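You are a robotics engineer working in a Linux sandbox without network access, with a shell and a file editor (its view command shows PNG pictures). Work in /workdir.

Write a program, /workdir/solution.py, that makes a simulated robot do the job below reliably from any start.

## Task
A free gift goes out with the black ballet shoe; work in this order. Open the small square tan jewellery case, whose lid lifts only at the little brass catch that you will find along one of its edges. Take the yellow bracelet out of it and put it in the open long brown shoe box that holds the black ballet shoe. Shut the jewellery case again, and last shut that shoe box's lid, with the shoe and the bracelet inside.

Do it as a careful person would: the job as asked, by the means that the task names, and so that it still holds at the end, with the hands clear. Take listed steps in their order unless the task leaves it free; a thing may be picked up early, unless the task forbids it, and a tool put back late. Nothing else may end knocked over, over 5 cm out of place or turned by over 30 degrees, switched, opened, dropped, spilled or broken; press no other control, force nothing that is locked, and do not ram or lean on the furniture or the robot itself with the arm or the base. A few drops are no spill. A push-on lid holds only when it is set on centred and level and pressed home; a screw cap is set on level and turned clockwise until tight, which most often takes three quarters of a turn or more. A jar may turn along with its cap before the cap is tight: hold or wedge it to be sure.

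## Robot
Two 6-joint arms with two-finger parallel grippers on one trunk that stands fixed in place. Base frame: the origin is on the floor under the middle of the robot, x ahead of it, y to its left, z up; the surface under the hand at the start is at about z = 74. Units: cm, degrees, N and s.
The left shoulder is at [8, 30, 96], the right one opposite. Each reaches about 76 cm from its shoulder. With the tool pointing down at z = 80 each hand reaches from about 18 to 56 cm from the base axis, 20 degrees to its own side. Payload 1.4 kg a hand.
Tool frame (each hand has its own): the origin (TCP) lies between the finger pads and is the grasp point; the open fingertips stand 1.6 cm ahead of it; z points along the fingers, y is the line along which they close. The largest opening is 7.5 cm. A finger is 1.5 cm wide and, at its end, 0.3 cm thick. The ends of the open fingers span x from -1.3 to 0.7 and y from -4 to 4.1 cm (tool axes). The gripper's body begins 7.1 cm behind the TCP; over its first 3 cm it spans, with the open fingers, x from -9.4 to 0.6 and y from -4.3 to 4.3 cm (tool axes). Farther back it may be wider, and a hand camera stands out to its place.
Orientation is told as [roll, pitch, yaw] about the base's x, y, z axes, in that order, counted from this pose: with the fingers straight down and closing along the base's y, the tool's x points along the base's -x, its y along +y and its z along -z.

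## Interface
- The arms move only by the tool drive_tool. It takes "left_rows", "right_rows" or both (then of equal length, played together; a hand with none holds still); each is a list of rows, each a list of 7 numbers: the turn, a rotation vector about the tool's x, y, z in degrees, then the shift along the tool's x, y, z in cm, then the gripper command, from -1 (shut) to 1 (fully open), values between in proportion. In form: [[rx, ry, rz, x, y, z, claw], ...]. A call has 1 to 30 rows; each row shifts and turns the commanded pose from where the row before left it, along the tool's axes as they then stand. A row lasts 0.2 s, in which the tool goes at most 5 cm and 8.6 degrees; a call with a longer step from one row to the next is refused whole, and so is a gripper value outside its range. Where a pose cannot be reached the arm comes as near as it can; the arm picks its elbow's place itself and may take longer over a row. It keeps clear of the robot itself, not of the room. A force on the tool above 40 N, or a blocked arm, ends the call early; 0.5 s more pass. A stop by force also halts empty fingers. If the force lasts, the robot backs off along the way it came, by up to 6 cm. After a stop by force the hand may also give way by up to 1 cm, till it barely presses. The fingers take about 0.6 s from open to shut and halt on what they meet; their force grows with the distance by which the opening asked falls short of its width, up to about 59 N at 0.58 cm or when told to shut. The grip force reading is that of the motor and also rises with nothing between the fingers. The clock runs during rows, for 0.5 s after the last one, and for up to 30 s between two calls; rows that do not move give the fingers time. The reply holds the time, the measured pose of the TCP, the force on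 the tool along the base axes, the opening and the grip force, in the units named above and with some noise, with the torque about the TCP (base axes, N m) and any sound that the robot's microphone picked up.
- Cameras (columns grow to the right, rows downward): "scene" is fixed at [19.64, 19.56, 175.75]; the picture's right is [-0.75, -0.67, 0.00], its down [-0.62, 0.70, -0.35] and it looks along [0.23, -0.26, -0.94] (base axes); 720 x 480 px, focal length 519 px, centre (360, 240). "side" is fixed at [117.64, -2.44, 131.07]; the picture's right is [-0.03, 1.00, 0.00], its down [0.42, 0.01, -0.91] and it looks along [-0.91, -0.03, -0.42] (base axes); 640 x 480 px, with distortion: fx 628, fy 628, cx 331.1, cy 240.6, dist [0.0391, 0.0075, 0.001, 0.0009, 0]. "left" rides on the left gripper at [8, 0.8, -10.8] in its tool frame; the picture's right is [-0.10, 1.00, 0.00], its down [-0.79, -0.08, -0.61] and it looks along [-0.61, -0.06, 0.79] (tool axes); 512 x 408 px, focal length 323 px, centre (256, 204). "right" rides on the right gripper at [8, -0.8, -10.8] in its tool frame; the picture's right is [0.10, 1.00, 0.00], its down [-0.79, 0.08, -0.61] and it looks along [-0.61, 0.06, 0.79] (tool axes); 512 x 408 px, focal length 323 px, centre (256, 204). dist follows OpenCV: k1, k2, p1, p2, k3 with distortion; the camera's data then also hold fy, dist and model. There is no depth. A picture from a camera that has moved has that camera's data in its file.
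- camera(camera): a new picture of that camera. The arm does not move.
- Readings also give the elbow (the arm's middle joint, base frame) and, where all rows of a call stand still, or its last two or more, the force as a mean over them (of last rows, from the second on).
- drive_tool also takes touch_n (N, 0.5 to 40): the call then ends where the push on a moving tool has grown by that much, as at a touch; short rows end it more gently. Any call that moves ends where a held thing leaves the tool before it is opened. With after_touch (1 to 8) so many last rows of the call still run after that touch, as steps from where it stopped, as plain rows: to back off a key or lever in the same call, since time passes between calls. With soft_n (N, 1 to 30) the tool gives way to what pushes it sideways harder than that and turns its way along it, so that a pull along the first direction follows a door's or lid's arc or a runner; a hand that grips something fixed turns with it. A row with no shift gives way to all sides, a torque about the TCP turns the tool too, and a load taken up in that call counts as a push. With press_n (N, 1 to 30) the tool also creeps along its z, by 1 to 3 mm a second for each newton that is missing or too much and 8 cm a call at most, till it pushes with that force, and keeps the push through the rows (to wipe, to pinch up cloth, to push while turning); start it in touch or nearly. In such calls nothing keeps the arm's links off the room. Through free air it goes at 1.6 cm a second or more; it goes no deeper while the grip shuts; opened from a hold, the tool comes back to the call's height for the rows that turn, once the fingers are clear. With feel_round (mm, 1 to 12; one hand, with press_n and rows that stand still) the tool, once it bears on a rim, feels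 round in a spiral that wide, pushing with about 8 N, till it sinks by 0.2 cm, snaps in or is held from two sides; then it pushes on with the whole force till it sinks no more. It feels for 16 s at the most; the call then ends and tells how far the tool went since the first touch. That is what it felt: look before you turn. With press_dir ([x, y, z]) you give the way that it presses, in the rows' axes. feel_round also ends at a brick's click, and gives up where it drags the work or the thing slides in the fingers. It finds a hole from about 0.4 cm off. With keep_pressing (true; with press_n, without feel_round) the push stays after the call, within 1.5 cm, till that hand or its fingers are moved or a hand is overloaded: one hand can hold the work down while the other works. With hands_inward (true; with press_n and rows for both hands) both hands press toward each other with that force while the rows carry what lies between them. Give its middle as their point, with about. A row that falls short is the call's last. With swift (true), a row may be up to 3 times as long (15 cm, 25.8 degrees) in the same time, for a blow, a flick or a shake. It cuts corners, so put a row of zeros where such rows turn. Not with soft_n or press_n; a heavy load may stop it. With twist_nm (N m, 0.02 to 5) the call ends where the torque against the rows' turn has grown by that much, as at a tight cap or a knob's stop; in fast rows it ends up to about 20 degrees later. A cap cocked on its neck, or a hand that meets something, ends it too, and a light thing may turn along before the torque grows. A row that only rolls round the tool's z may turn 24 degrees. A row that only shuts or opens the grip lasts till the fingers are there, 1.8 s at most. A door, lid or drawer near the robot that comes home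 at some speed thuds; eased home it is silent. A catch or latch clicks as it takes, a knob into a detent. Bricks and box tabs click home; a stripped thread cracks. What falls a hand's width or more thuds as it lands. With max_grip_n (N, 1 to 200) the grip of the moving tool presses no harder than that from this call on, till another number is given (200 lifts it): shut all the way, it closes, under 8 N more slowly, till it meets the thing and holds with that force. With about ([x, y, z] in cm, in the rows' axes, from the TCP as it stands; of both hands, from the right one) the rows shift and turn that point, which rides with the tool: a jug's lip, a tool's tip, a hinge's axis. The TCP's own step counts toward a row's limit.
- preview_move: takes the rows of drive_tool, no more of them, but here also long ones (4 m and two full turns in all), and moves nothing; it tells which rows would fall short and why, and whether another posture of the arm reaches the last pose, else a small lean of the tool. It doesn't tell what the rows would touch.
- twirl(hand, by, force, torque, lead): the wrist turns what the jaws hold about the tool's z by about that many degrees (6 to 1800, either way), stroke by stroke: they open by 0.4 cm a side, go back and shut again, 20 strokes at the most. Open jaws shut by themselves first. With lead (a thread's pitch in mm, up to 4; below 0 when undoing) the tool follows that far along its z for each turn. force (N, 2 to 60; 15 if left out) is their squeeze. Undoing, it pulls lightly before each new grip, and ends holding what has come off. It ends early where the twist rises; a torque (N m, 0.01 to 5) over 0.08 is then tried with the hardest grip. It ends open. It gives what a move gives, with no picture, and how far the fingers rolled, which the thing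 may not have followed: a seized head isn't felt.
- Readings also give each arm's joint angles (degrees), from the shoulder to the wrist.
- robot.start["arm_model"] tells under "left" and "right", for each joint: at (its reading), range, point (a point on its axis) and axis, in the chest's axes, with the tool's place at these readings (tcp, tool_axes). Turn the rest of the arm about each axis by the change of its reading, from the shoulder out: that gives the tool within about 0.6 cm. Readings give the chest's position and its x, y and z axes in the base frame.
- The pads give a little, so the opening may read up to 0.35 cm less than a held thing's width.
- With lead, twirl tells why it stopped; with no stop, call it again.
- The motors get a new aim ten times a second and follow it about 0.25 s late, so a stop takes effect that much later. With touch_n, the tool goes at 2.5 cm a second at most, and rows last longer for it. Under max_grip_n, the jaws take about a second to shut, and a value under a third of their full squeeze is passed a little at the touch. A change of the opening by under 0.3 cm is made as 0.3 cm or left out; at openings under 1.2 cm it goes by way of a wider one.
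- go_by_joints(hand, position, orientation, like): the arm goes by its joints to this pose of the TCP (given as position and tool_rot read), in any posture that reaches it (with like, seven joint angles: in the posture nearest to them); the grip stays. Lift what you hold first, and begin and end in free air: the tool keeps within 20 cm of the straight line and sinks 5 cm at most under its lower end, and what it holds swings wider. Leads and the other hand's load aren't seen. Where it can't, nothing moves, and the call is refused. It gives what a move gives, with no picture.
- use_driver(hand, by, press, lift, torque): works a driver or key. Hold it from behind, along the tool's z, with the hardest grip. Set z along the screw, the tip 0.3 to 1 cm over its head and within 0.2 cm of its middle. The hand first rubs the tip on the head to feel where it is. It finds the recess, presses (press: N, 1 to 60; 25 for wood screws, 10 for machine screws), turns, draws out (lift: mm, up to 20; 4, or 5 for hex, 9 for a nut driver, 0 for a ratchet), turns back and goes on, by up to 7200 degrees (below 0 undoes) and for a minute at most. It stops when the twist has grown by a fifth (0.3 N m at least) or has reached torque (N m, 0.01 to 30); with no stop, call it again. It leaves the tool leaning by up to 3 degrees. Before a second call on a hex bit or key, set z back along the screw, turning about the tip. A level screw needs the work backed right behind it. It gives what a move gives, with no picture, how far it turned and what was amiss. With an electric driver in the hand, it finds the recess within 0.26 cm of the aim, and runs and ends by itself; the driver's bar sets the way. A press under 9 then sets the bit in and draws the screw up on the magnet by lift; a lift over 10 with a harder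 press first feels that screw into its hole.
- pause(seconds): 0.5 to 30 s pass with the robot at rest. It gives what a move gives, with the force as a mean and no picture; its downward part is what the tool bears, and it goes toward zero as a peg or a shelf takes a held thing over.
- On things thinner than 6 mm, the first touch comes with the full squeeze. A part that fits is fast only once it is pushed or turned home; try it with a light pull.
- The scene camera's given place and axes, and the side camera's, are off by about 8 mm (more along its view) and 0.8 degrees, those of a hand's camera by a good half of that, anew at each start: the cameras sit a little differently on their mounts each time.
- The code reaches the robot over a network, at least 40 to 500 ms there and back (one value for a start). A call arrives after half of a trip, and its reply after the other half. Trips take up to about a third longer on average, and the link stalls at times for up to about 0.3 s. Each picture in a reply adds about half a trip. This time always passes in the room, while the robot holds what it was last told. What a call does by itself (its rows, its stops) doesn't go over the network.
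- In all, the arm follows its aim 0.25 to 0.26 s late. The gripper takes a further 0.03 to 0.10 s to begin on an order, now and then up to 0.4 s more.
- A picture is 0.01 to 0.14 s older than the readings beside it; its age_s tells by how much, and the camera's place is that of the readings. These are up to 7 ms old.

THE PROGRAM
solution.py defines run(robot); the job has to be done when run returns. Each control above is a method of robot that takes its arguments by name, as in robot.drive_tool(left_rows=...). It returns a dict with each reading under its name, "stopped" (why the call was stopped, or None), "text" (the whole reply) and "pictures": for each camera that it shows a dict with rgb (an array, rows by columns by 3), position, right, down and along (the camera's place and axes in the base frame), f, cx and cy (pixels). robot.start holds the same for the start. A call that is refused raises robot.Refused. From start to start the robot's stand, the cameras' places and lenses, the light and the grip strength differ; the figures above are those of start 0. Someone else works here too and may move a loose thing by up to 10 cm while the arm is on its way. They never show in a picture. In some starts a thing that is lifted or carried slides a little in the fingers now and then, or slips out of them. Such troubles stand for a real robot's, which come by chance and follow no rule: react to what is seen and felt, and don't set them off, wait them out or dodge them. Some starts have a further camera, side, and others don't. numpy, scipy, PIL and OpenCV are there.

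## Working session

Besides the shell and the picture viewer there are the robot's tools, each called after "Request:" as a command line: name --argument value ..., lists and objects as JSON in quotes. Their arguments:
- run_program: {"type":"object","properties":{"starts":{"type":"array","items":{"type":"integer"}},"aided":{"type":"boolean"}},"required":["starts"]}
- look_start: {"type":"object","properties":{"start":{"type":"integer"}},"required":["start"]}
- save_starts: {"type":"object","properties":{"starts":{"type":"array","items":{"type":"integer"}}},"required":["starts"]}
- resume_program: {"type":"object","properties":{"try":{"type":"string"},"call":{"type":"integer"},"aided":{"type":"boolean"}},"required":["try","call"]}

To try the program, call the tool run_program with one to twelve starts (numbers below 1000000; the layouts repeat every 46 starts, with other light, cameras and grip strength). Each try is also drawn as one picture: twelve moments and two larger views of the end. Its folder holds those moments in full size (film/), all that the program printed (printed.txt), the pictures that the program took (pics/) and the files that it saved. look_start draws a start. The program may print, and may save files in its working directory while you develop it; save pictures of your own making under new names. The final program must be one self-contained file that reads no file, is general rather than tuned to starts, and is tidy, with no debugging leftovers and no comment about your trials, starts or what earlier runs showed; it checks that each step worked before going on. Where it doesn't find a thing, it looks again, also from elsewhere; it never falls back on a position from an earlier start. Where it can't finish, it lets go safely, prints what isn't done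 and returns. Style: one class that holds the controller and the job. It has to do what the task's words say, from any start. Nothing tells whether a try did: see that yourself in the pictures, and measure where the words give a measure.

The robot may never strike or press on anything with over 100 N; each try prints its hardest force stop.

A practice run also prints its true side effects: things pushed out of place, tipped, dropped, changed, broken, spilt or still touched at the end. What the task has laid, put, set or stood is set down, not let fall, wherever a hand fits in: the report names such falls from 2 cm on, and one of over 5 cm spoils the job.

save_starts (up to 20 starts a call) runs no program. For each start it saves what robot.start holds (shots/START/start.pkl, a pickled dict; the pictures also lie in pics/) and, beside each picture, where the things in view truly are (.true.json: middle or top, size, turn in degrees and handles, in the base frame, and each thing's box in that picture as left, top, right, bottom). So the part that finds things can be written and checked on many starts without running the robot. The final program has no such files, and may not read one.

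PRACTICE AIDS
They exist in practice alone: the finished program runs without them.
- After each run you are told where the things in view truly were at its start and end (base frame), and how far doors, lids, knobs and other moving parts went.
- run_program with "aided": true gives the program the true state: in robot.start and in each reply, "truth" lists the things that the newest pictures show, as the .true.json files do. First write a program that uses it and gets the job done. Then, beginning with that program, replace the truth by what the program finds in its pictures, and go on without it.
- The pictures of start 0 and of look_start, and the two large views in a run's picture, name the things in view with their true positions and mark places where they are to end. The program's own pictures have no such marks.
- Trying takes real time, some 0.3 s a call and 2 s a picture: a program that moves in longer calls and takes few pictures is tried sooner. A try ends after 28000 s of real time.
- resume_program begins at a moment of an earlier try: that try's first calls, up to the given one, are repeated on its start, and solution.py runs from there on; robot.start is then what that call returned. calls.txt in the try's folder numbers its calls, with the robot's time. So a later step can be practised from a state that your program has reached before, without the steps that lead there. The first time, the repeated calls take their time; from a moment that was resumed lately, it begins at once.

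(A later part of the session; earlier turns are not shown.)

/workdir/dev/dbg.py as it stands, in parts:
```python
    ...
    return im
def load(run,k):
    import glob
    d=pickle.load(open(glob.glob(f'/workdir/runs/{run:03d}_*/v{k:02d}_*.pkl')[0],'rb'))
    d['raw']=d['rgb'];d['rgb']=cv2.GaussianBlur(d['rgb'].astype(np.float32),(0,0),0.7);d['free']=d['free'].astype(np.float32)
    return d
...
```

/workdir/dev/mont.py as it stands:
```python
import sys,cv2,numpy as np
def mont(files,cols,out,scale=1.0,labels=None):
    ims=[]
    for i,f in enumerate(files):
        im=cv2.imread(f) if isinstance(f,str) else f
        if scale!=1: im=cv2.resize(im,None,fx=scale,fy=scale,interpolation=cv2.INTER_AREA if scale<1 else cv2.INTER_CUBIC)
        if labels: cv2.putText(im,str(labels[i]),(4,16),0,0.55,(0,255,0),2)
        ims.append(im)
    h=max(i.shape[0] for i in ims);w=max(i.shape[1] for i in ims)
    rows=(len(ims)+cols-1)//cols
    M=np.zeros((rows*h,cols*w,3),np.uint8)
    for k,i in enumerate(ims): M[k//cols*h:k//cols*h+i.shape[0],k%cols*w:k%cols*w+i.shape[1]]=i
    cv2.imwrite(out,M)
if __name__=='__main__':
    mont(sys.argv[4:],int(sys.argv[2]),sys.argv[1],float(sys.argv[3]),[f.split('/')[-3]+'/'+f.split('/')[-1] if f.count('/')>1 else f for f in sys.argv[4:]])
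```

```bash
cd /workdir; sed -i 's#/workdir/runs/$(printf %03d $1)_\*#/workdir/runs/$(printf %03d $1)_start${2:-*}#' dev/pl.sh; cat dev/pl.sh; dev/pl.sh 9 0 | grep -v "fit_case\|TEXT \[stops so far: .\]" | cut -c1-200
```

```text
#!/bin/bash
# compact log of a run
sed -E "s/np\.(float64|int64)//g; s/array//g; s/ +/ /g; s/Fit\(x=//; s/share=\((0\.[0-9]{2})[0-9]*\)/sh \1/; s/support=//; s/\('box( lid)?', \[[^]]*\], (120\.0, None|0, -96\.0)\),? ?//g; s/[(),']//g" /workdir/runs/$(printf %03d $1)_start${2:-*}/printed.txt | cut -c1-220
 VIEW 1 #1 right [case lid [53.0 -25.1 78.0] -0.0 None case [53.0 -25.0 75.4] 0 0.0 ]
 -> calibrate True
 VIEW 2 #2 left [case lid [53.0 -25.1 78.0] -0.0 None case [53.0 -25.0 75.4] 0 0.0 ]
 -> calibrate True
== find_box
 VIEW 3 #3 scene [case lid [53.0 -25.1 78.0] -0.0 None case [53.0 -25.0 75.4] 0 0.0 ]
 -> fit_box [46.63 10.19 72.82 -5.49 91.97 0.  0. ] sh 0.86 101
 -> fit_box [ 46.58 10.2  72.95 174.54 123.13 0.  0. ] sh 0.90 113
 -> fit_box [46.63 10.19 72.82 -5.49 91.97 0.  0. ] sh 0.86 101
 -> fit_box [ 46.58 10.2  72.95 174.54 123.13 0.  0. ] sh 0.90 113
 -> fit_box [46.63 10.19 72.82 -5.49 91.97 0.  0. ] sh 0.86 101
 -> fit_box [ 46.58 10.2  72.95 174.54 123.13 0.  0. ] sh 0.90 113
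 #4 t4.4 l p [30.65 30.18 96.87] err [-0.16 0.07 -0.61] [0. 0.8 0. ] F [-2.8 -1.0 -3.4] w 7.49 0.0 
 #5 t6.5 l p [ 32.18 12. 104.18] err [ 0.06 0.14 -0.03] [-0.6 0.1 -0. ] F [-3.1 2.7 -2.5] w 7.49 0.0 
 VIEW 4 #6 left [case lid [53.0 -25.1 78.0] -0.0 None case [53.0 -25.0 75.4] 0 0.0 ]
 -> fit_box [ 47.  10.68 74.01 176.14 123.11 2.47 2.62] sh 0.86 89
 -> fit_box [ 47.  10.68 74.01 176.14 123.11 2.46 2.63] sh 0.86 89
 -> fit_box [ 47.  10.68 74.01 176.14 123.11 2.46 2.63] sh 0.86 89
gap [-8. 3.95 0.3 ]
== find_case
 VIEW 5 #7 scene [case lid [53.0 -25.1 78.0] -0.0 None case [53.0 -25.0 75.4] 0 0.0 ]
 #8 t11.9 r p [ 52.96 -30.93 92.86] err [ 0.01 -0.15 0.33] [-0. -0.5 -0.7] F [4.5 0.0 2.2] w 7.49 0.0 
 VIEW 6 #9 right [case lid [53.0 -25.1 78.0] -0.0 None case [53.0 -25.0 75.4] 0 0.0 ]
 -> catch_side -3.3544800878531476
== lift_by_catch
 #10 t14.4 r p [ 52.48 -34.77 86.21] err [-0.05 0.02 0.15] [-0.5 0.2 -0.2] F [-7.6 2.4 -1.3] w 5.02 0.0 
 #11 t15.5 r p [ 52.78 -33.69 82.18] err [ 0.16 -0.4 0.62] [-0.8 -1.1 0. ] F [0.8 -0.7 1.2] w 5.02 0.0 
 settle 1 [-0.07 -0.07 -0.08]
 VIEW 7 #13 right [case lid [53.0 -25.1 78.0] -0.0 None case [53.0 -25.0 75.4] 0 0.0 ]
 -> track_case True
 #14 t17.9 r p [ 52.55 -32.93 78.04] err [-0.17 -0.36 0.2 ] [-0.6 0.1 -0.3] F [-5.4 1.9 0.6] w 5.02 0.0 
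 settle 1 [ 0.07 -0. 0.11]
 VIEW 8 #16 right [case lid [53.0 -25.1 78.0] -0.0 None case [53.0 -25.0 75.4] 0 0.0 ]
 -> track_case True
 #17 t20.2 r p [ 52.9 -31.4 77.94] err [ 0.1 -0.19 0.32] [-0.1 -0.5 0. ] F [0.1 -0.7 -0.7] w 5.02 0.0 
 settle 3 [ 0.02 -0.06 -0.03]
 #21 t26.6 r p [ 52.63 -31.14 77.5 ] err [ 0.22 -0.34 0.49] [-0. -0.6 -0.2] F [0.0 -1.4 2.3] w 2.57 15.2 
 #22 t30.6 r p [ 52.9 -28.38 84.34] err [ 0.16 -0.32 -0.23] [ 0.2 -0.4 0.2] F [-10.6 -1.8 -1.6] w 2.57 14.9 
 #23 t32.3 r p [ 52.8 -28.26 84.52] err [ 0.06 -0.2 -0.05] [ 0. -0.2 0.3] F [-4.7 -1.8 -0.6] w 4.95 0.1 
 #24 t33.6 r p [ 52.46 -32.96 87.46] err [-0.1 0.09 -1.11] [ 0.3 1.3 -0.2] F [-1.3 0.4 -2.6] w 4.95 0.1 
== check_case
 #25 t35.3 r p [ 50.6 -29.71 91.77] err [ 0.13 -0.13 -0.42] [0.4 0.6 0.5] F [6.5 -0.5 0.5] w 7.46 0.0 
 VIEW 9 #26 right [case lid [52.9 -22.7 80.8] 36.3 None bracelet [53.0 -24.3 74.9] 0 -88.0 case [53.0 -24.3 75.4] 0 2.0 ]
 -> track_case True
== push_case_open
 #27 t38.7 r p [ 50.52 -29.7 91.71] err [ 0.05 -0.12 -0.48] [0. 0.6 0.2] F [4.2 1.1 1.1] w 0.0 45.5 
 #28 t41.0 r p [ 52.59 -33.85 86.1 ] err [0. 0. 0.] [0. 0. 0.] F [-2.6 1.0 0.6] w 0.0 45.1 fell short
 #29 t42.5 r p [ 53.16 -31.45 81.5 ] err [ 0.03 -0.1 0.23] [ 0.1 -0.3 -0. ] F [5.5 -2.4 0.0] w 0.0 45.5 
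 #30 t48.0 r p [ 53.38 -20.33 84.64] err [ 0.01 -0.28 -0.99] [-0.1 0.6 -0.1] F [6.8 -2.4 -0.4] w 0.0 45.2 
 #31 t49.3 r p [ 53.16 -25.22 89.01] err [-0.1 0.09 0.35] [ 0.4 -0.3 -0.1] F [-7.8 2.6 -0.7] w 0.0 45.1 
== check_case
 #32 t51.9 r p [ 50.87 -30.21 91.59] err [ 0.11 0.04 -0.7 ] [1.2 0.5 0.3] F [-1.1 -1.3 -1.3] w 7.49 0.0 
 VIEW 10 #33 right [case lid [52.8 -17.9 81.9] 88.3 None bracelet [53.1 -24.0 74.9] 0 -87.0 case [53.1 -24.0 75.4] 0 3.0 ]
 -> track_case True
== lift_by_catch
 #34 t54.5 r p [ 53.15 -33.5 84.67] err [-0.33 0.24 0.32] [-1.2 -0.3 -0.2] F [-10.9 3.2 -0.3] w 5.02 0.0 
 #35 t55.7 r p [ 53.57 -32.4 80.5 ] err [ 0.09 -0.16 0.65] [-1.3 -1.5 0.2] F [1.6 -0.1 1.9] w 5.02 0.1 
 settle 2 [ 0.06 0.12 -0.05]
 VIEW 11 #38 right [case lid [52.8 -17.9 81.9] 88.3 None bracelet [53.1 -24.0 74.9] 0 -87.0 case [53.1 -24.0 75.4] 0 3.0 ]
 -> track_case False
 #39 t59.3 r p [ 53.16 -33.04 82.93] err [0. 0. 0.] [0. 0. 0.] F [5.4 -1.3 -0.7] w 5.02 0.0 fell short
== check_case
 #40 t61.5 r p [ 51.19 -29.41 91.19] err [ 0.1 -0.31 0.24] [0.2 0. 0.1] F [10.0 0.5 0.4] w 7.49 0.0 
 VIEW 12 #41 right [case lid [52.8 -17.9 81.9] 88.3 None bracelet [53.1 -24.0 74.9] 0 -87.0 case [53.1 -24.0 75.4] 0 3.0 ]
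 -> track_case True
== pick_bracelet
 VIEW 13 #42 right [case lid [52.8 -17.9 81.9] 88.3 None bracelet [53.1 -24.0 74.9] 0 -87.0 case [53.1 -24.0 75.4] 0 3.0 ]
 -> search_ring [ 53.36 -24.84 74.82]
 #43 t67.6 r p [ 49.45 -28.06 91.02] err [0.01 0. 0.21] [ 0.3 -0.1 0.4] F [1.3 -0.9 0.0] w 5.02 0.0 
 #44 t69.1 r p [ 50.97 -27.16 84.16] err [ 0.31 -0.29 1.35] [ 0.5 -1.2 0.1] F [0.3 -1.2 1.6] w 5.02 0.1 
 settle 1 [-0.04 -0.1 0.04]
 VIEW 14 #46 right [case lid [52.8 -17.9 81.9] 88.3 None bracelet [53.1 -24.0 74.9] 0 -87.0 case [53.1 -24.0 75.4] 0 3.0 ]
ring [ 53.82 -24.25 74.5 ] 0.8055555555555556
 #47 t71.5 r p [ 51.36 -26.68 80.12] err [ 0.24 -0.4 1.12] [ 0.1 -0.8 0. ] F [-5.7 -1.7 0.9] w 5.02 0.2 
 settle 3 [ 0.02 -0.03 -0.08]
 VIEW 15 #51 right [case lid [52.8 -17.9 81.9] 88.3 None bracelet [53.1 -24.0 74.9] 0 -87.0 case [53.1 -24.0 75.4] 0 3.0 ]
ring [ 53.77 -24.27 74.56] 0.7536231884057971
 #52 t76.0 r p [ 51.22 -26.45 78.96] err [ 0.08 -0.22 0.21] [ 0. -0.2 -0.3] F [1.4 -0.2 -0.2] w 2.21 0.1 
 settle 3 [-0.01 -0.05 0.09]
 #56 t79.6 r p [ 51.66 -26.41 78.29] err [ 0.45 -0.25 1.24] [ 0.1 -1.6 0.1] F [1.8 0.6 2.1] w 2.21 0.1 
 settle 3 [-0.05 -0.04 -0.03]
 VIEW 16 #60 right [case lid [52.8 -17.9 81.9] 88.3 None bracelet [53.1 -24.0 74.9] 0 -87.0 case [53.1 -24.0 75.4] 0 3.0 ]
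 #61 t83.8 r p [ 51.72 -26.23 76.84] err [ 0.36 -0.21 1.09] [ 0.1 -1.1 -0.1] F [-2.6 -0.4 1.1] w 2.21 0.1 
 #65 t87.4 r p [ 51.48 -26.11 76.02] err [0. 0. 0.] [0. 0. 0.] F [0.0 -1.2 5.1] w 2.18 0.1 fell short
 settle 4 [ 0.12 -0.09 0.27]
 VIEW 17 #66 right [case lid [52.8 -17.9 81.9] 88.3 None bracelet [53.1 -24.0 74.9] 0 -87.0 case [53.1 -24.0 75.4] 0 3.0 ]
 #67 t90.5 r p [ 51.71 -26.02 75.99] err [ 0.23 0.09 -0.03] [ 0.1 -0.5 0. ] F [-2.0 -0.7 3.8] w 0.86 33.2 
 VIEW 18 #68 right [case lid [52.8 -17.9 81.9] 88.3 None bracelet [53.9 -24.3 75.0] 1 -101.0 case [53.1 -24.0 75.4] 0 3.0 ]
 #69 t92.5 r p [ 50.69 -26.1 77.88] err [0. 0. 0.] [0. 0. 0.] F [-4.3 -1.6 -0.7] w 0.86 33.8 fell short
 VIEW 19 #70 right [case lid [52.8 -17.9 81.9] 88.3 None bracelet [52.8 -24.4 76.7] 1 -101.0 case [53.1 -24.0 75.4] 0 3.0 ]
 #71 t94.5 r p [ 49.11 -27.27 89.96] err [-0.15 0.23 0.08] [-0.1 -0.1 -0.2] F [-0.6 1.3 -3.1] w 0.86 32.7 
== hand_over
 VIEW 20 #72 right [case lid [52.8 -17.9 81.9] 88.3 None bracelet [51.2 -25.4 88.7] 1 -101.0 case [53.1 -24.0 75.4] 0 3.0 ]
held [0.33 2.68 1.44] [-0.14 2.91 1.38] [-0.32 0.01 -0.95] 0.6666666666666666
 #73 t98.7 l p [ 36.04 5.3 106.68] err [ 0.1 -0.08 -0.19] [0.5 0.2 0. ] F [0.6 -2.3 3.1] w 5.02 0.0 
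 #74 t102.2 r p [ 43.21 -10.68 101.73] err [ 0.08 -0.03 0.38] [-0.1 -0.2 -0.8] F [2.8 0.5 1.9] w 0.86 33.1 
 settle 1 [-0.05 0.09 0.24]
 VIEW 21 #76 right [case lid [52.8 -17.9 81.9] 88.3 None bracelet [42.4 -7.4 102.2] 37 -34.0 case [53.1 -24.0 75.4] 0 3.0]
 #77 t104.7 l p [ 37.73 1.67 105.2 ] err [-0.29 0.36 -0.1 ] [0.2 0.4 0. ] F [-5.2 3.2 -1.3] w 5.02 0.1 
 settle 1 [-0.05 0.02 0.01]
 VIEW 22 #79 left [case lid [52.8 -17.9 81.9] 88.3 None bracelet [42.4 -7.4 102.2] 37 -34.0 case [53.1 -24.0 75.4] 0 3.0]
left sees [ 42.72 -7.37 101.86] [ 42.72 -7.37 101.86] [[ 0.3  -0.91 -0.29]
 [ 0.78 0.41 -0.48]
 [ 0.56 -0.08 0.83]] 0.0
 #80 t107.0 l p [ 39.58 -1.71 103.85] err [-0.14 0.33 -0.08] [0.1 0.3 0.1] F [-5.8 4.3 -1.1] w 5.02 0.1 
 settle 1 [-0.1 0.05 -0.04]
 VIEW 23 #82 left [case lid [52.8 -17.9 81.9] 88.3 None bracelet [42.4 -7.4 102.2] 37 -34.0 case [53.1 -24.0 75.4] 0 3.0]
left sees [ 42.72 -7.37 101.86] [ 42.72 -7.37 101.86] [[ 0.3  -0.91 -0.29]
 [ 0.78 0.41 -0.48]
 [ 0.56 -0.08 0.83]] 0.0
 #83 t109.9 l p [ 40.71 -4.27 102.91] err [-0.29 0.28 0.01] [-0. 0.3 -0.2] F [-3.8 3.3 -1.8] w 5.02 0.0 
 settle 2 [ 0.1 -0.01 0.06]
 VIEW 24 #86 left [case lid [52.8 -17.9 81.9] 88.3 None bracelet [42.7 -7.5 101.9] 36 -44.0 case [53.1 -24.0 75.4] 0 3.0]
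 VIEW 25 #87 right [case lid [52.8 -17.9 81.9] 88.3 None bracelet [42.7 -7.5 101.9] 36 -43.0 case [53.1 -24.0 75.4] 0 3.0]
 #88 t116.1 l p [ 40.98 -4.84 103.16] err [-0.17 -0.03 0.34] [-0.4 0. -0.3] F [-0.8 1.7 0.2] w 0.76 44.4 
 VIEW 26 #89 left [case lid [52.8 -17.9 81.9] 88.3 None bracelet [43.0 -7.1 101.1] 28 -50.0 case [53.1 -24.0 75.4] 0 3.0]
 VIEW 27 #90 right [case lid [52.8 -17.9 81.9] 88.3 None bracelet [43.0 -7.1 101.1] 28 -50.0 case [53.1 -24.0 75.4] 0 3.0]
 #91 t118.4 r p [ 43.18 -10.65 101.58] err [ 0.11 -0.03 0.54] [-0.5 -0.8 -0.6] F [-0.7 -1.0 -0.8] w 2.64 0.1 
 #92 t119.5 r p [ 40.98 -12.43 104.28] err [0.19 0.38 0.79] [ 0.3 -1.4 -0.6] F [2.5 1.3 1.6] w 2.64 0.1 
 VIEW 28 #93 left [case lid [52.8 -17.9 81.9] 88.3 None bracelet [43.3 -6.9 100.5] 33 -46.0 case [53.1 -24.0 75.4] 0 3.0]
 VIEW 29 #94 right [case lid [52.8 -17.9 81.9] 88.3 None bracelet [43.3 -6.9 100.5] 33 -46.0 case [53.1 -24.0 75.4] 0 3.0]
 #95 t121.9 r p [ 40.63 -22.52 104.02] err [-0.16 0.29 0.53] [-0.1 -0.8 -0.5] F [-4.3 2.5 -4.7] w 2.64 0.1 
 #96 t126.2 r p [ 50.71 -29.16 93.23] err [-0.1 0.16 1.1 ] [ 0.5 -1.4 -0.4] F [-8.0 -1.3 -2.0] w 7.49 0.1 
 VIEW 30 #97 right [case lid [52.8 -17.9 81.9] 88.3 None bracelet [43.3 -6.9 100.4] 33 -46.0 case [53.1 -24.0 75.4] 0 3.0 ]
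== set_down
lean 15
 #98 t129.5 l p [ 42.77 10.8 104.28] err [-0.24 -0.15 -0.73] [ 0.1 1.3 -0.1] F [-5.1 3.1 -4.6] w 0.73 41.3 
 VIEW 31 #99 left [case lid [52.8 -17.9 81.9] 88.3 None bracelet [44.8 11.2 100.8] 85 -11.0 box lid [46.5 7.4 91.0] 69.6 None case [53.1 -24.0 75.4] 0 3.0 ]
 TEXT [heard: thud]
 #100 t132.3 l p [53.87 9.34 93.99] err [0.14 0.24 0.22] [ 0.4 -0.9 0.3] F [-5.4 3.1 -1.2] w 0.69 40.0 
 #101 t133.2 l p [53.91 9.11 92.57] err [0.2 0.27 0.28] [ 0.3 -0.5 0.1] F [-5.4 2.5 -1.0] w 0.69 40.4 
 settle 5 [-0.05 -0.09 -0.06]
 VIEW 32 #107 left [case lid [52.8 -17.9 81.9] 88.3 None bracelet [53.8 8.8 88.6] 78 -20.0 box lid [47.5 6.9 84.3] -0.0 None box [46.5 6.5 79.1] 0 -111.0 case [53.1 -24.0 75.4] 0 3.0]
 #108 t139.7 l p [56.48 7.43 90.47] err [0. 0. 0.] [0. 0. 0.] F [7.1 -0.3 10.0] w 0.69 39.1 fell short
 VIEW 33 #109 left [case lid [52.8 -17.9 81.9] 88.3 None bracelet [55.8 8.4 87.9] 81 -62.0 box lid [47.5 6.9 84.2] -0.0 None box [46.5 6.5 79.1] 0 -111.0 case [53.1 -24.0 75.4] 0 3.0]
 #110 t144.4 l p [58.65 6.07 86.6 ] err [0. 0. 0.] [0. 0. 0.] F [-0.4 4.8 16.6] w 0.73 40.6 fell short
 VIEW 34 #111 left [case lid [52.8 -17.9 81.9] 88.3 None bracelet [58.6 7.8 87.8] 77 -178.0 box lid [47.5 6.8 84.2] -0.0 None box [46.5 6.4 79.1] 0 -111.0 case [53.1 -24.0 75.4] 0 3.0]
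 #112 t146.0 l p [57.81 5.9 86.19] err [0. 0. 0.] [0. 0. 0.] F [9.5 1.8 21.1] w 0.69 40.1 fell short
 settle 1 [ 4.24 -0.95 5.22]
 VIEW 35 #113 left [case lid [52.8 -17.9 81.9] 88.3 None bracelet [58.1 7.7 87.8] 77 -179.0 box lid [47.5 6.8 84.2] -0.0 None box [46.4 6.4 79.1] 0 -111.0 case [53.1 -24.0 75.4] 0 3.0]
 #114 t148.1 l p [57.7 5.38 86.3 ] err [-0.11 -0.52 0.11] [-0.5 -0.1 -0.9] F [4.9 2.3 21.1] w 1.88 0.0 
 VIEW 36 #115 left [case lid [52.8 -17.9 81.9] 88.3 None bracelet [58.5 7.7 87.6] 73 177.0 box lid [47.4 6.8 84.2] -0.0 None box [46.4 6.4 79.1] 0 -111.0 case [53.1 -24.0 75.4] 0 3.0]
 TEXT [stops so far: 1 stopped in row 7 left hand: the arm was blocked hand on something outside; the commanded pose is now the measured one]
 #116 t151.0 l p [56.43 5.38 87.32] err [0. 0. 0.] [0. 0. 0.] F [-3.5 2.9 4.4] w 1.88 0.2 stopped in row 7 left hand: the arm was blocked hand on something outside; the commanded pose is now the measu
 #117 t152.5 l p [52.65 8.79 92.5 ] err [0. 0. 0.] [0. 0. 0.] F [-1.3 -0.7 -0.6] w 1.91 0.1 fell short
 #118 t154.8 l p [ 34.02 11.91 103.11] err [ 0.35 0.15 -0.55] [0. 1. 0.] F [2.6 -0.2 0.2] w 7.46 0.1 
 VIEW 37 #119 left []
== shut_case
== check_case
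 #120 t156.1 r p [ 50.8 -29.09 93.27] err [-0.01 0.23 1.14] [ 0.5 -1.5 -0.3] F [-0.1 -0.1 -0.6] w 7.49 0.1 
 VIEW 38 #121 right []
 -> track_case True
== push_shut
lean 10
 #122 t159.5 r p [ 50.8 -29.09 93.27] err [-0.01 0.23 1.14] [ 0.5 -1.5 -0.4] F [-0.1 0.0 0.2] w 0.0 44.7 
 #123 t163.4 r p [ 53.14 -20.39 93.95] err [0.03 0.19 1.63] [-0.1 -2. 0. ] F [5.0 1.2 2.0] w 0.0 44.3 
 #124 t165.9 r p [ 53.33 -14.64 87.8 ] err [0.17 0.44 1.68] [ 0.8 -1.6 -0.2] F [7.1 1.7 1.6] w 0.0 43.9 
 VIEW 39 #125 side []
 #126 t169.0 r p [ 53.28 -20.24 87.07] err [0.17 0.42 0.7 ] [ 0.2 -0.8 -0.6] F [8.3 1.3 1.2] w 0.0 43.7 
 VIEW 40 #127 side []
 #128 t171.2 r p [ 53.22 -22.67 86.43] err [0.13 0.44 0.72] [ 0.2 -0.8 -0.6] F [7.3 2.2 0.7] w 0.0 43.9 
 VIEW 41 #129 side []
 #130 t173.4 r p [ 53.25 -24.88 85.51] err [0.18 0.37 1.18] [ 0.2 -1.1 -0.6] F [1.1 0.6 -0.4] w 0.0 44.3 
 VIEW 42 #131 side []
 #132 t175.7 r p [ 53.56 -26.51 84.29] err [0. 0. 0.] [0. 0. 0.] F [-4.0 0.8 1.5] w 0.0 43.7 fell short
 VIEW 43 #133 side []
 TEXT [heard: thud stops so far: 1]
 #134 t178.5 r p [ 53.06 -27.73 80.15] err [0.02 0.03 0.17] [ 0.1 -0.2 0.1] F [-3.6 0.4 2.5] w 0.0 43.9 
 VIEW 44 #135 side []
 #136 t180.1 r p [ 53.05 -27.73 80.1 ] err [0.01 0.08 0.86] [ 0.7 -0.3 0.1] F [3.3 0.0 4.8] w 0.0 44.1 
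 VIEW 45 #137 side []
 #138 t182.8 r p [ 53.05 -27.6 80.02] err [0.01 0.21 0.78] [ 1.7 -0.6 0.1] F [-1.5 -1.0 10.2] w 0.0 44.1 
tip [ 0.02 -2.75 4.55] [ 0. -3. 4.25]
 VIEW 46 #139 side []
 #140 t184.8 r p [ 52.33 -27.78 86.91] err [0. 0. 0.] [0. 0. 0.] F [-4.8 -0.5 -2.3] w 0.0 44.4 fell short
 VIEW 47 #141 side []
== check_case
 #142 t188.7 r p [ 51.01 -29.17 92.32] err [ 0.2 -0.08 0.11] [-0.3 -0.6 -0.3] F [1.1 -0.3 0.0] w 7.49 0.1 
 VIEW 48 #143 right []
 -> track_case True
== shut_box
== push_shut
lean 15
 #144 t192.0 l p [ 33.76 12.02 103.02] err [ 0.09 0.26 -0.64] [0.5 1.1 0.1] F [0.3 0.3 -0.5] w 0.0 45.5 
 #145 t194.3 l p [ 43.2 0.13 100.52] err [ 0.26 0.58 -0.13] [ 0.8 0.3 -0. ] F [-10.7 7.0 -5.0] w 0.0 45.3 
 #146 t196.8 l p [42.42 -5.83 93.52] err [-0.15 0.11 -0.93] [ 0.8 1.5 -0. ] F [8.1 -8.7 1.4] w 0.0 45.1 
 VIEW 49 #147 side []
 #148 t200.8 l p [43.57 2.95 96.07] err [ 0.41 0.04 -0.64] [0.8 0.7 0.2] F [4.9 -3.6 1.4] w 0.0 45.4 
 VIEW 50 #149 side []
 #150 t203.7 l p [43.59 8.16 95.78] err [ 0.08 0.09 -0.63] [1. 1.3 0.2] F [8.6 -4.0 2.2] w 0.0 45.5 
 VIEW 51 #151 side []
 #152 t206.3 l p [43.75 12.27 93.65] err [-0.03 0.16 -0.53] [0.9 1.4 0.2] F [5.3 -2.9 1.5] w 0.0 45.3 
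 VIEW 52 #153 side []
 #154 t208.9 l p [43.98 15.04 90.31] err [ 0.01 0.15 -0.19] [0.8 0.9 0.2] F [4.2 -1.8 0.9] w 0.0 45.2 
 VIEW 53 #155 side []
 #156 t211.6 l p [44.09 16.14 86.35] err [0.05 0.2 0.35] [0.6 0.1 0.1] F [-2.9 -1.5 1.9] w 0.0 45.1 
 VIEW 54 #157 side []
 #158 t213.0 l p [44.19 16.15 85.85] err [0.15 0.21 0.37] [0.6 0.1 0.1] F [0.5 -0.9 1.5] w 0.0 45.2 
 VIEW 55 #159 side []
 #160 t215.6 l p [44.32 16.09 82.65] err [0. 0. 0.] [0. 0. 0.] F [0.8 -0.6 3.2] w 0.0 45.8 fell short
tip [ 2.73 -4.84 7.16] [ 3. -4.65 10.5 ]
 VIEW 56 #161 side []
 #162 t217.9 l p [43.89 16.05 94.66] err [-0.15 0.11 -1.32] [ 0.5 1.3 -0. ] F [-0.2 0.3 -3.7] w 0.0 45.4 
 VIEW 57 #163 side []
```

View /workdir/runs/009_start0/film.png

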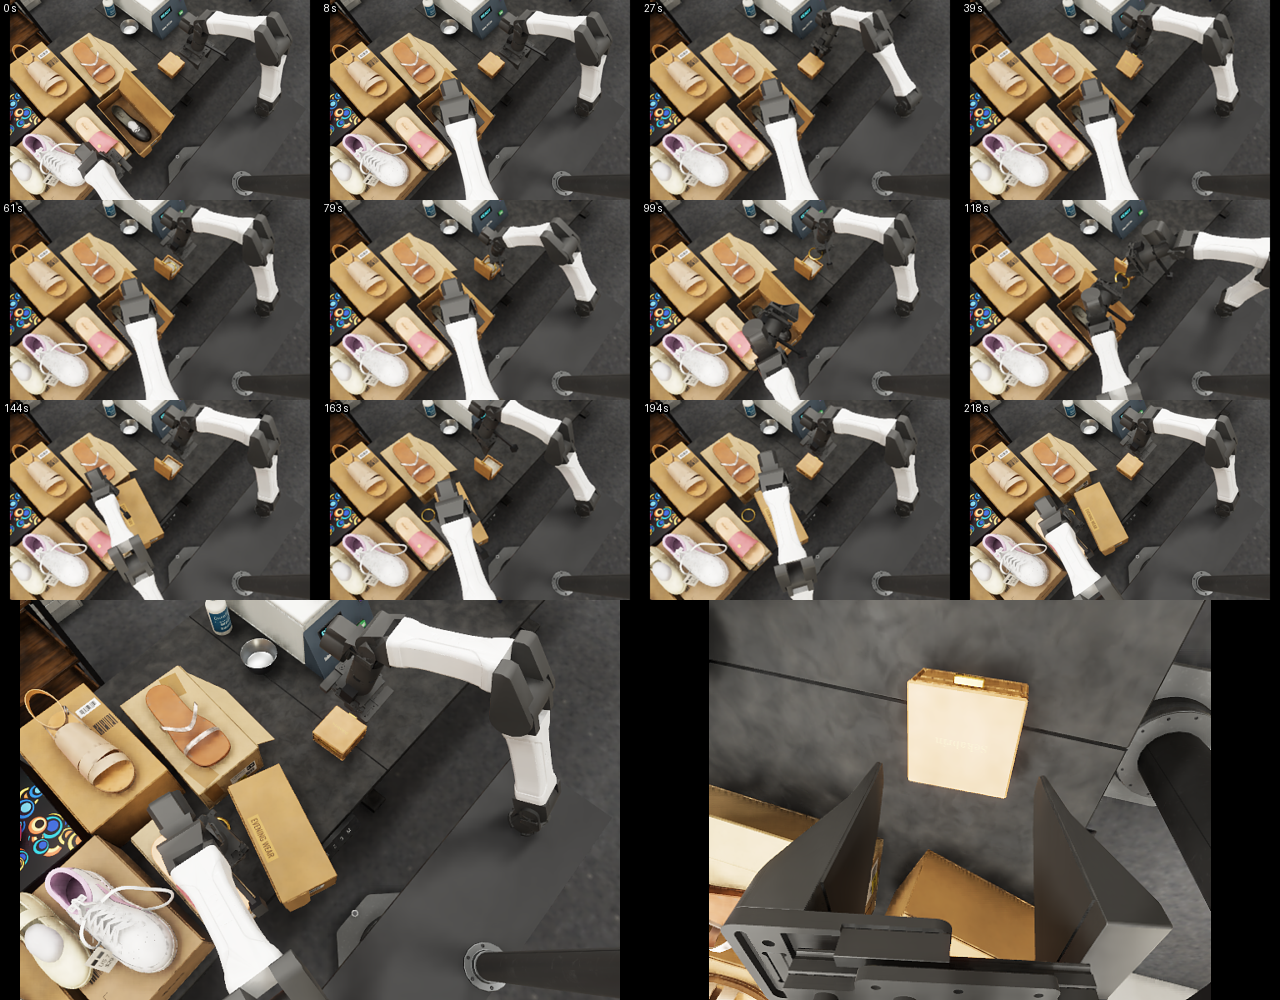

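```bash
cd /workdir; for s in 1 3; do echo "######## $s"; dev/pl.sh 9 $s | grep -v "fit_case\|TEXT \[stops so far: .\]\|^ \[" | sed -n '/== pick_bracelet/,/== shut_case/p' | sed -E 's/case lid \[[^]]*\] [-0-9.]* None//; s/case \[[^]]*\] 0 [-0-9.]*//' | cut -c1-150; done
```

```text
######## 1
== pick_bracelet
 VIEW 11 #33 right [ bracelet [48.0 -19.8 74.9] 0 -88.0  ]
 -> search_ring [ 48.24 -20.53 74.52]
 #34 t48.7 r p [ 44.27 -23.75 90.15] err [-0.02 -0.05 -0.36] [0.2 0.8 0.3] F [3.1 -0.2 1.1] w 5.0 0.0 
 #35 t50.0 r p [ 45.78 -22.46 83.05] err [0.26 0.07 0.54] [ 0.5 -0.4 0.4] F [3.0 0.4 1.3] w 5.0 0.0 
 settle 1 [ 0.03 -0.05 0.11]
 VIEW 12 #37 right [ bracelet [48.0 -19.8 74.9] 0 -88.0  ]
ring [ 48.47 -20.35 74.32] 0.7361111111111112
 #38 t51.9 r p [ 45.8 -22.56 79.32] err [ 0.06 -0.21 0.51] [ 0.3 -0.8 -0. ] F [1.5 0.5 1.2] w 5.0 0.1 
 settle 2 [-0.02 0.03 -0.11]
 VIEW 13 #41 right [ bracelet [48.0 -19.8 74.9] 0 -88.0  ]
ring [ 48.44 -20.18 74.41] 0.7205882352941176
 #42 t54.3 r p [ 45.73 -22.22 78.69] err [-0.05 -0.11 0.09] [ 0. -0.1 0. ] F [-1.6 -1.4 0.9] w 2.2 0.1 
 settle 2 [-0.05 -0.03 0.06]
 #45 t56.5 r p [ 46.11 -22.06 77.41] err [ 0.25 -0.02 0.51] [ 0.1 -0.6 0.1] F [0.2 -0.3 2.7] w 2.2 0.0 
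 settle 5 [-0.02 -0.01 -0.13]
 VIEW 14 #51 right [ bracelet [48.0 -19.8 74.9] 0 -88.0  ]
 #52 t61.2 r p [ 45.88 -21.98 75.94] err [-0.12 -0.07 0.34] [-0.2 0.4 0.2] F [-5.4 -2.4 3.5] w 2.2 0.3 
 settle 5 [-0.07 -0.06 0.29]
 VIEW 15 #58 right [ bracelet [48.0 -19.7 74.9] 0 -88.0  ]
 #59 t67.5 r p [ 46.06 -21.95 75.89] err [-0.29 -0.28 1.57] [-1. 0.7 0.3] F [-5.1 -1.7 8.9] w 0.93 31.1 
 VIEW 16 #60 right [ bracelet [48.4 -20.1 74.9] 0 -98.0  ]
 #61 t69.1 r p [ 45.89 -21.88 77.52] err [-0.46 -0.21 -0.8 ] [-0.6 1. -0. ] F [1.5 0.9 -2.9] w 0.93 31.5 
 VIEW 17 #62 right [ bracelet [48.2 -20.0 76.4] 1 -98.0  ]
 #63 t70.8 r p [ 44.49 -23.12 89.56] err [-0.41 -0.07 -0.76] [-0.4 0.8 -0.2] F [-0.4 0.7 -3.0] w 0.93 31.2 
== hand_over
 VIEW 18 #64 right [ bracelet [46.8 -21.1 88.5] 1 -98.0  ]
held [0.17 2.94 1.5 ] [-0.1 2.95 1.32] [-0.34 -0. -0.94] 0.7333333333333333
 #65 t73.1 l p [ 36.69 33.73 106.92] err [0. 0. 0.] [0. 0. 0.] F [-3.5 -3.1 -3.4] w 5.0 0.1 fell short
 #66 t76.3 r p [ 46.3 19.09 103.01] err [0. 0. 0.] [0. 0. 0.] F [-2.5 -4.8 -0.2] w 0.93 31.0 fell short
 #67 t77.1 r p [ 46.29 19.16 102.31] err [0. 0. 0.] [0. 0. 0.] F [-1.7 -2.5 0.8] w 0.93 30.7 fell short
 settle 1 [-0.32 -3.61 -0.77]
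 VIEW 19 #68 right [ bracelet [45.9 23.2 102.8] 36 -37.0 box lid [41.1 8.4 91.3] 102.7 None ]
 #69 t77.9 l p [ 37.68 33.41 106.64] err [0. 0. 0.] [0. 0. 0.] F [-3.6 -2.4 -3.2] w 5.0 0.1 fell short
 VIEW 20 #70 left [ bracelet [46.0 23.2 103.3] 37 -37.0 box lid [41.1 8.4 91.3] 102.7 None ]
left sees [ 46.16 22.38 102.56] [ 45.99 22.03 103.17] [[ 0.38 -0.9  -0.22]
 #71 t79.4 l p [ 44.1 27.86 105.02] err [ 0.36 -0.12 0.32] [-0. -0.8 -0.1] F [-0.4 1.6 0.9] w 5.0 0.0 
 settle 2 [-0. -0.11 -0.11]
 VIEW 21 #74 left [ bracelet [46.0 23.3 103.4] 37 -37.0 box lid [41.1 8.4 91.3] 102.7 None ]
left sees [ 46.16 22.38 102.56] [ 45.77 21.99 103.39] [[ 0.39 -0.84 -0.37]
 #75 t82.0 l p [ 45.19 25.18 103.65] err [ 0.45 -0.17 0.01] [-0.7 0.2 -0.5] F [1.4 1.7 0.7] w 5.0 0.1 
 settle 2 [-0.04 -0.05 0.08]
 VIEW 22 #78 left [ bracelet [46.0 23.3 103.4] 37 -37.0 box lid [41.1 8.4 91.3] 102.7 None ]
 VIEW 23 #79 right [ bracelet [46.0 23.3 103.4] 37 -37.0 box lid [41.1 8.4 91.3] 102.7 None ]
 #80 t87.2 l p [ 44.71 25.35 103.7 ] err [ 0.4 -0.3 0.16] [-0.7 0.1 -0.5] F [0.1 1.2 -0.6] w 0.7 26.9 
 VIEW 24 #81 left [ bracelet [46.0 23.4 103.3] 33 -37.0 box lid [41.1 8.4 91.3] 102.7 None ]
 VIEW 25 #82 right [ bracelet [46.0 23.4 103.3] 33 -37.0 box lid [41.1 8.4 91.3] 102.7 None ]
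 #83 t89.0 r p [ 46.33 19.23 102.72] err [0.04 0.07 0.41] [ 0.4 -0.4 0.1] F [-0.7 -0.5 0.8] w 2.62 0.1 
 #84 t89.9 r p [ 44.27 17.6 104.27] err [ 0.34 0.37 -0.63] [0.2 0. 0.5] F [8.0 9.0 4.2] w 2.62 0.1 
 VIEW 26 #85 left [ bracelet [45.9 23.2 103.3] 33 -38.0 box lid [41.1 8.4 91.3] 102.7 None ]
 VIEW 27 #86 right [ bracelet [45.9 23.2 103.3] 33 -38.0 box lid [41.1 8.4 91.3] 102.7 None ]
 #87 t91.6 r p [ 44.08 7.82 104.04] err [ 0.15 0.59 -0.86] [-0.4 0.6 0.3] F [5.8 6.2 2.6] w 2.62 0.1 
 #88 t96.0 r p [ 49.6 -26.38 92.96] err [ 0.52 0.31 -0.22] [-0.2 -0.1 0.7] F [-5.1 0.1 -0.1] w 7.5 0.0 
 VIEW 28 #89 right [ bracelet [45.9 23.3 103.3] 33 -38.0 box lid [41.1 8.4 91.3] 102.7 None  ]
== set_down
lean 10
 #90 t99.2 l p [ 46.3 16.06 104.38] err [ 0.04 -0.09 -0.47] [-0.2 1.5 -0.6] F [-0.2 1.4 -3.9] w 0.7 27.5 
 VIEW 29 #91 left [ bracelet [48.4 15.4 103.4] 89 -8.0 box lid [41.1 8.4 91.3] 102.7 None  ]
 #92 t101.3 l p [50.05 14.4 94.43] err [ 0.3 -0.27 0.73] [-0.5 -0.7 -0.3] F [7.7 -2.9 2.1] w 0.7 27.3 
 #93 t102.1 l p [50.07 14.23 92.89] err [ 0.35 -0.18 0.67] [-0.4 -0.5 -0.4] F [2.0 -0.6 0.8] w 0.7 27.2 
 settle 3 [ 0.08 -0.05 -0.02]
 VIEW 30 #97 left [ bracelet [51.0 13.5 89.8] 78 -17.0 box lid [41.1 8.4 91.3] 102.7 None ]
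 #98 t105.6 l p [50.1 12.96 87.25] err [ 0.48 -0.32 1.43] [-0.8 -1.4 -0.2] F [2.0 -0.1 1.5] w 0.7 27.4 
 settle 1 [ 0.08 -0.14 0.02]
 VIEW 31 #100 left [ bracelet [51.0 12.4 83.4] 78 -17.0 box lid [41.1 8.4 91.3] 102.7 None ]
 #101 t108.4 l p [50.11 12.12 82. ] err [ 0.57 -0.3 1.1 ] [-0.8 -0.8 -0.5] F [-1.4 1.4 0.8] w 0.7 26.9 
 VIEW 32 #102 left [ bracelet [51.5 11.4 79.7] 78 -18.0 box lid [41.1 8.4 91.3] 102.7 None ]
 settle 1 [ 0.06 -0.13 0.08]
 VIEW 33 #104 left [ bracelet [51.0 11.6 78.6] 78 -17.0 box lid [41.1 8.4 91.3] 102.7 None ]
 #105 t110.9 l p [49.6 12.29 80.97] err [ 0.52 -0.37 0.96] [-1. -0.6 -0.5] F [-1.5 0.2 1.6] w 1.92 0.1 
 VIEW 34 #106 left [ bracelet [51.0 11.8 77.7] 75 -20.0 box lid [41.1 8.4 91.3] 102.7 None ]
 #107 t112.5 l p [49.64 12.51 83.32] err [ 0.05 -0.43 -0.53] [-0.2 1.2 -0.1] F [0.4 -1.0 -2.2] w 1.92 0.0 
 #108 t114.1 l p [49.94 14.4 93.58] err [ 0.19 -0.27 -0.12] [-0.1 0.8 -0.1] F [-6.4 0.5 -3.5] w 1.92 0.0 
 #109 t116.5 l p [ 30.68 19.41 103.12] err [ 0.69 -0.07 0.13] [-1.2 -0.7 -0.4] F [-0.1 -0.3 -0.3] w 7.5 0.1 
 VIEW 35 #110 left [ bracelet [49.9 11.7 76.9] 50 -13.0 box lid [41.1 8.4 91.3] 102.7 None  ]
== shut_case
######## 3
== pick_bracelet
 VIEW 11 #34 right [ bracelet [52.8 -20.0 74.9] 0 -88.0  ]
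 -> search_ring [ 52.9 -20.36 74.82]
 #35 t62.5 r p [ 48.9 -23.76 90.39] err [-0.14 -0.11 -0.42] [0.1 0.8 0.2] F [6.8 0.1 0.7] w 4.99 0.2 
 #36 t64.2 r p [ 50.45 -22.61 83.41] err [ 0.21 -0.17 0.6 ] [ 0.4 -0.6 0.2] F [0.9 -0.3 2.8] w 4.99 0.1 
 settle 1 [0.05 0.11 0.05]
 VIEW 12 #38 right [ bracelet [52.8 -20.0 74.9] 0 -88.0  ]
ring [ 53.39 -19.96 74.67] 0.7916666666666666
 #39 t67.0 r p [ 50.95 -22.02 79.64] err [0.22 0.02 0.48] [ 0.4 -0.5 0.2] F [0.0 -1.3 2.0] w 4.99 0.2 
 settle 1 [-0.01 -0.03 -0.01]
 VIEW 13 #41 right [ bracelet [52.8 -20.0 74.9] 0 -88.0  ]
ring [ 53.39 -19.9 74.69] 0.7142857142857143
 #42 t70.2 r p [ 50.63 -21.99 79.06] err [-0.16 -0.09 0.18] [ 0.3 -0.1 0.1] F [-3.8 -1.4 1.4] w 2.2 0.0 
 settle 2 [-0.01 0.09 -0.01]
 #45 t73.4 r p [ 51.02 -21.68 77.93] err [0.16 0.15 0.75] [ 0.5 -0.9 0.2] F [0.4 -0.4 1.9] w 2.2 0.1 
 settle 3 [-0.02 0.01 0.01]
 VIEW 14 #49 right [ bracelet [52.8 -20.0 74.9] 0 -88.0  ]
 #50 t78.4 r p [ 51.24 -21.71 76.38] err [ 0.24 -0.02 0.5 ] [ 0.2 -0.7 0.1] F [-3.7 -1.8 2.0] w 2.2 0.1 
 #55 t83.6 r p [ 51.21 -21.66 76.21] err [0. 0. 0.] [0. 0. 0.] F [0.6 0.1 7.3] w 2.2 0.1 fell short
 settle 5 [0.21 0.03 0.33]
 VIEW 15 #56 right [ bracelet [52.8 -20.0 74.9] 0 -88.0  ]
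 #57 t86.9 r p [ 51.21 -21.67 76.21] err [ 0. -0.01 0. ] [0. 0. 0.] F [1.8 0.6 6.8] w 0.81 30.2 
 VIEW 16 #58 right [ bracelet [53.6 -20.4 74.9] 0 -106.0  ]
 #59 t89.8 r p [ 49.72 -21.88 77.6 ] err [0. 0. 0.] [0. 0. 0.] F [1.1 -0.1 -1.5] w 0.64 52.8 fell short
 VIEW 17 #60 right [ bracelet [52.0 -20.6 76.0] 2 -111.0  ]
 #61 t92.2 r p [ 47.83 -23.11 89.57] err [-0.48 0.19 -0.03] [-0.1 -0.1 -0.2] F [-0.7 0.8 -3.9] w 0.64 53.3 
== hand_over
 VIEW 18 #62 right [ bracelet [50.1 -21.6 87.9] 2 -111.0  ]
held [0.26 2.78 1.55] [-0.19 2.81 1.29] [-0.34 -0.03 -0.94] 0.6037735849056604
 #63 t95.7 l p [ 34.28 10.1 107.68] err [ 0.13 -0.03 -0.02] [0.3 0.2 0.1] F [4.0 0.0 2.7] w 4.99 0.2 
 #64 t99.4 r p [ 41.77 -5.61 101.9 ] err [ 0.27 -0.18 0.28] [-0.4 -0.1 -0.8] F [6.1 4.5 3.0] w 0.64 52.6 
 settle 1 [0.03 0.01 0.1 ]
 VIEW 19 #66 right [ bracelet [41.4 -2.6 101.3] 36 -42.0  ]
 #67 t102.3 l p [ 36.23 6.28 106.01] err [-0.14 0.21 0.09] [-0.2 0.2 -0.1] F [-2.4 1.8 -0.3] w 4.99 0.1 
 settle 1 [-0.08 0.03 -0.15]
 VIEW 20 #69 left [ bracelet [41.4 -2.6 101.3] 36 -42.0 ]
left sees [ 41.19 -2.36 102.06] [ 41.19 -2.37 102.07] [[ 0.29 -0.89 -0.35]
 #70 t105.2 l p [ 37.88 3.03 104.15] err [-0.24 0.22 -0.24] [ 0.6 0.5 -0.3] F [-2.5 2.6 -1.6] w 4.99 0.0 
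 settle 1 [-0.03 0.04 -0.02]
 VIEW 21 #72 left [ bracelet [41.4 -2.6 101.3] 36 -42.0 ]
left sees [ 41.19 -2.36 102.06] [ 41.14 -2.44 101.94] [[ 0.29 -0.89 -0.35]
 #73 t108.1 l p [ 39.07 0.59 103.2 ] err [-0.36 0.22 -0.05] [ 0.4 0.6 -0.1] F [-5.2 4.3 -2.6] w 4.99 0.0 
 settle 2 [ 0.06 0.02 -0.07]
 VIEW 22 #76 left [ bracelet [41.4 -2.6 101.3] 36 -42.0 ]
 VIEW 23 #77 right [ bracelet [41.4 -2.6 101.3] 36 -42.0 ]
 #78 t115.3 l p [ 39.6 0.37 103.27] err [-0.08 0.26 -0.04] [ 0.5 0.1 -0. ] F [1.4 0.9 1.2] w 0.67 49.1 
 VIEW 24 #79 left [ bracelet [41.4 -2.7 101.3] 35 -39.0 ]
 VIEW 25 #80 right [ bracelet [41.4 -2.7 101.3] 35 -39.0 ]
 #81 t118.1 r p [ 41.53 -5.35 101.77] err [ 0.24 -0.06 0.38] [ 0.1 -0.6 -0.5] F [2.6 0.8 0.3] w 2.64 0.1 
 #82 t119.3 r p [ 39.15 -7.33 104.52] err [0.13 0.17 0.69] [ 0.6 -1.4 -0.4] F [3.5 2.5 2.1] w 2.64 0.1 
 VIEW 26 #83 left [ bracelet [41.3 -2.7 101.3] 34 -39.0 ]
 VIEW 27 #84 right [ bracelet [41.3 -2.7 101.3] 34 -39.0 ]
 #85 t122.1 r p [ 39.36 -17.33 104.42] err [0.34 0.17 0.59] [ 0.4 -1.3 -0.3] F [3.0 1.0 1.3] w 2.64 0.1 
 #86 t126.0 r p [ 53.1 -27.63 93.04] err [0.1 0.33 1.11] [ 0.6 -1.6 -0.1] F [-12.6 -0.7 -3.8] w 7.45 0.0 
 VIEW 28 #87 right [ bracelet [41.3 -2.7 101.3] 34 -39.0  ]
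== set_down
lean 15
 #88 t129.2 l p [ 43.17 15.28 104.98] err [-0.06 -0.29 -0.14] [-0.4 0. -0.3] F [-1.0 -0.8 -0.9] w 0.67 49.5 
 VIEW 29 #89 left [ bracelet [45.4 14.8 101.6] 87 -8.0  ]
 #90 t132.8 l p [53.43 12.71 94.11] err [-0.27 0.09 0.23] [ 0.2 -0.4 0.3] F [-13.0 2.5 -4.5] w 0.67 49.1 
 #91 t134.0 l p [53.26 12.63 91.55] err [-0.4 0.26 -0.85] [0.7 1.1 0.2] F [-5.8 2.1 -2.4] w 0.67 49.5 
 settle 5 [-0. 0.02 -0.03]
 VIEW 30 #97 left [ bracelet [54.3 11.6 88.3] 79 -19.0 ]
 #98 t141.2 l p [53.21 11.61 85.2 ] err [-0.26 0.36 -0.8 ] [-0.1 1.1 -0.1] F [5.8 -1.4 -0.2] w 0.67 48.6 
 settle 2 [ 0.03 -0.04 -0.03]
 VIEW 31 #101 left [ bracelet [54.2 10.7 81.8] 80 -18.0 ]
 #102 t146.7 l p [53.56 10.66 81.83] err [0.24 0.26 0.76] [-0.1 -0.6 0.1] F [3.2 0.0 3.5] w 0.67 49.6 
 VIEW 32 #103 left [ bracelet [54.3 10.2 77.7] 81 -17.0 ]
 #105 t149.4 l p [53.52 10.62 81.76] err [0. 0. 0.] [0. 0. 0.] F [-9.7 5.4 5.7] w 0.67 49.2 fell short
 settle 2 [0.2 0.22 0.69]
 VIEW 33 #106 left [ bracelet [54.3 10.2 77.7] 81 -17.0 box lid [46.0 6.3 90.6] 120.1 None ]
 #107 t151.8 l p [53.24 10.63 80.63] err [-0.28 0.01 -1.13] [ 0.4 1. -0. ] F [-2.2 1.9 1.7] w 1.86 0.2 
 VIEW 34 #108 left [ bracelet [54.9 10.3 77.4] 69 -38.0 box lid [45.8 5.9 90.5] 121.1 None box [46.2 15.9 79.1] 0 -97.0 ]
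 #109 t153.7 l p [52.79 10.73 81.54] err [0. 0. 0.] [0. 0. 0.] F [-8.1 3.5 -1.5] w 1.86 0.0 fell short
 #110 t155.8 l p [53.78 12.1 95.04] err [ 0.08 -0.52 1.16] [-0.6 -1.4 -0.1] F [-1.8 0.2 -0.3] w 1.86 0.0 
 #111 t158.4 l p [ 34.49 16.27 103.88] err [-0.11 -0.17 0.16] [-1. -0.5 -0.5] F [-1.1 0.0 -0.1] w 7.51 0.2 
 VIEW 35 #112 left [ bracelet [54.8 11.1 76.8] 48 -58.0 box lid [45.8 5.9 90.5] 121.1 None  box [46.2 15.9 79.1] 0 -97.0]
== shut_case
```

```bash
cd /workdir/dev; cat > vv.py <<'E'
# usage: vv.py run[:start] out cols scale k...   montage of saved views
import sys,glob,pickle,cv2,numpy as np
from mont import mont
r,_,s=sys.argv[1].partition(':')
run=glob.glob(f'/workdir/runs/{int(r):03d}_start{s or "*"}')[0]
ks=sys.argv[5:]
fs=[glob.glob(f'{run}/v{int(k):02d}_*.pkl')[0] for k in ks] if ks else sorted(glob.glob(f'{run}/v*.pkl'))
ims=[np.ascontiguousarray(pickle.load(open(f,'rb'))['rgb'][:,:,::-1]) for f in fs]
mont(ims,int(sys.argv[3]),sys.argv[2],float(sys.argv[4]),[f.split('/')[-1][:-4] for f in fs])
E
sed -i "s#d=pickle.load(open(glob.glob(f'/workdir/runs/{run:03d}_\*/v{k:02d}_\*.pkl')\[0\],'rb'))#d=pickle.load(open(glob.glob(f'/workdir/runs/{run:03d}_start{s}/v{k:02d}_*.pkl')[0],'rb'))#; s#def load(run,k):#def load(run,k,s='*'):#" dbg.py; grep -n "def load" -A3 dbg.py
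python3 vv.py 9:0 m1.png 3 0.9 21 22 23 24 25 26 27 28 31
```

```text
20:def load(run,k,s='*'):
21-    import glob
22-    d=pickle.load(open(glob.glob(f'/workdir/runs/{run:03d}_start{s}/v{k:02d}_*.pkl')[0],'rb'))
23-    d['raw']=d['rgb'];d['rgb']=cv2.GaussianBlur(d['rgb'].astype(np.float32),(0,0),0.7);d['free']=d['free'].astype(np.float32)
```

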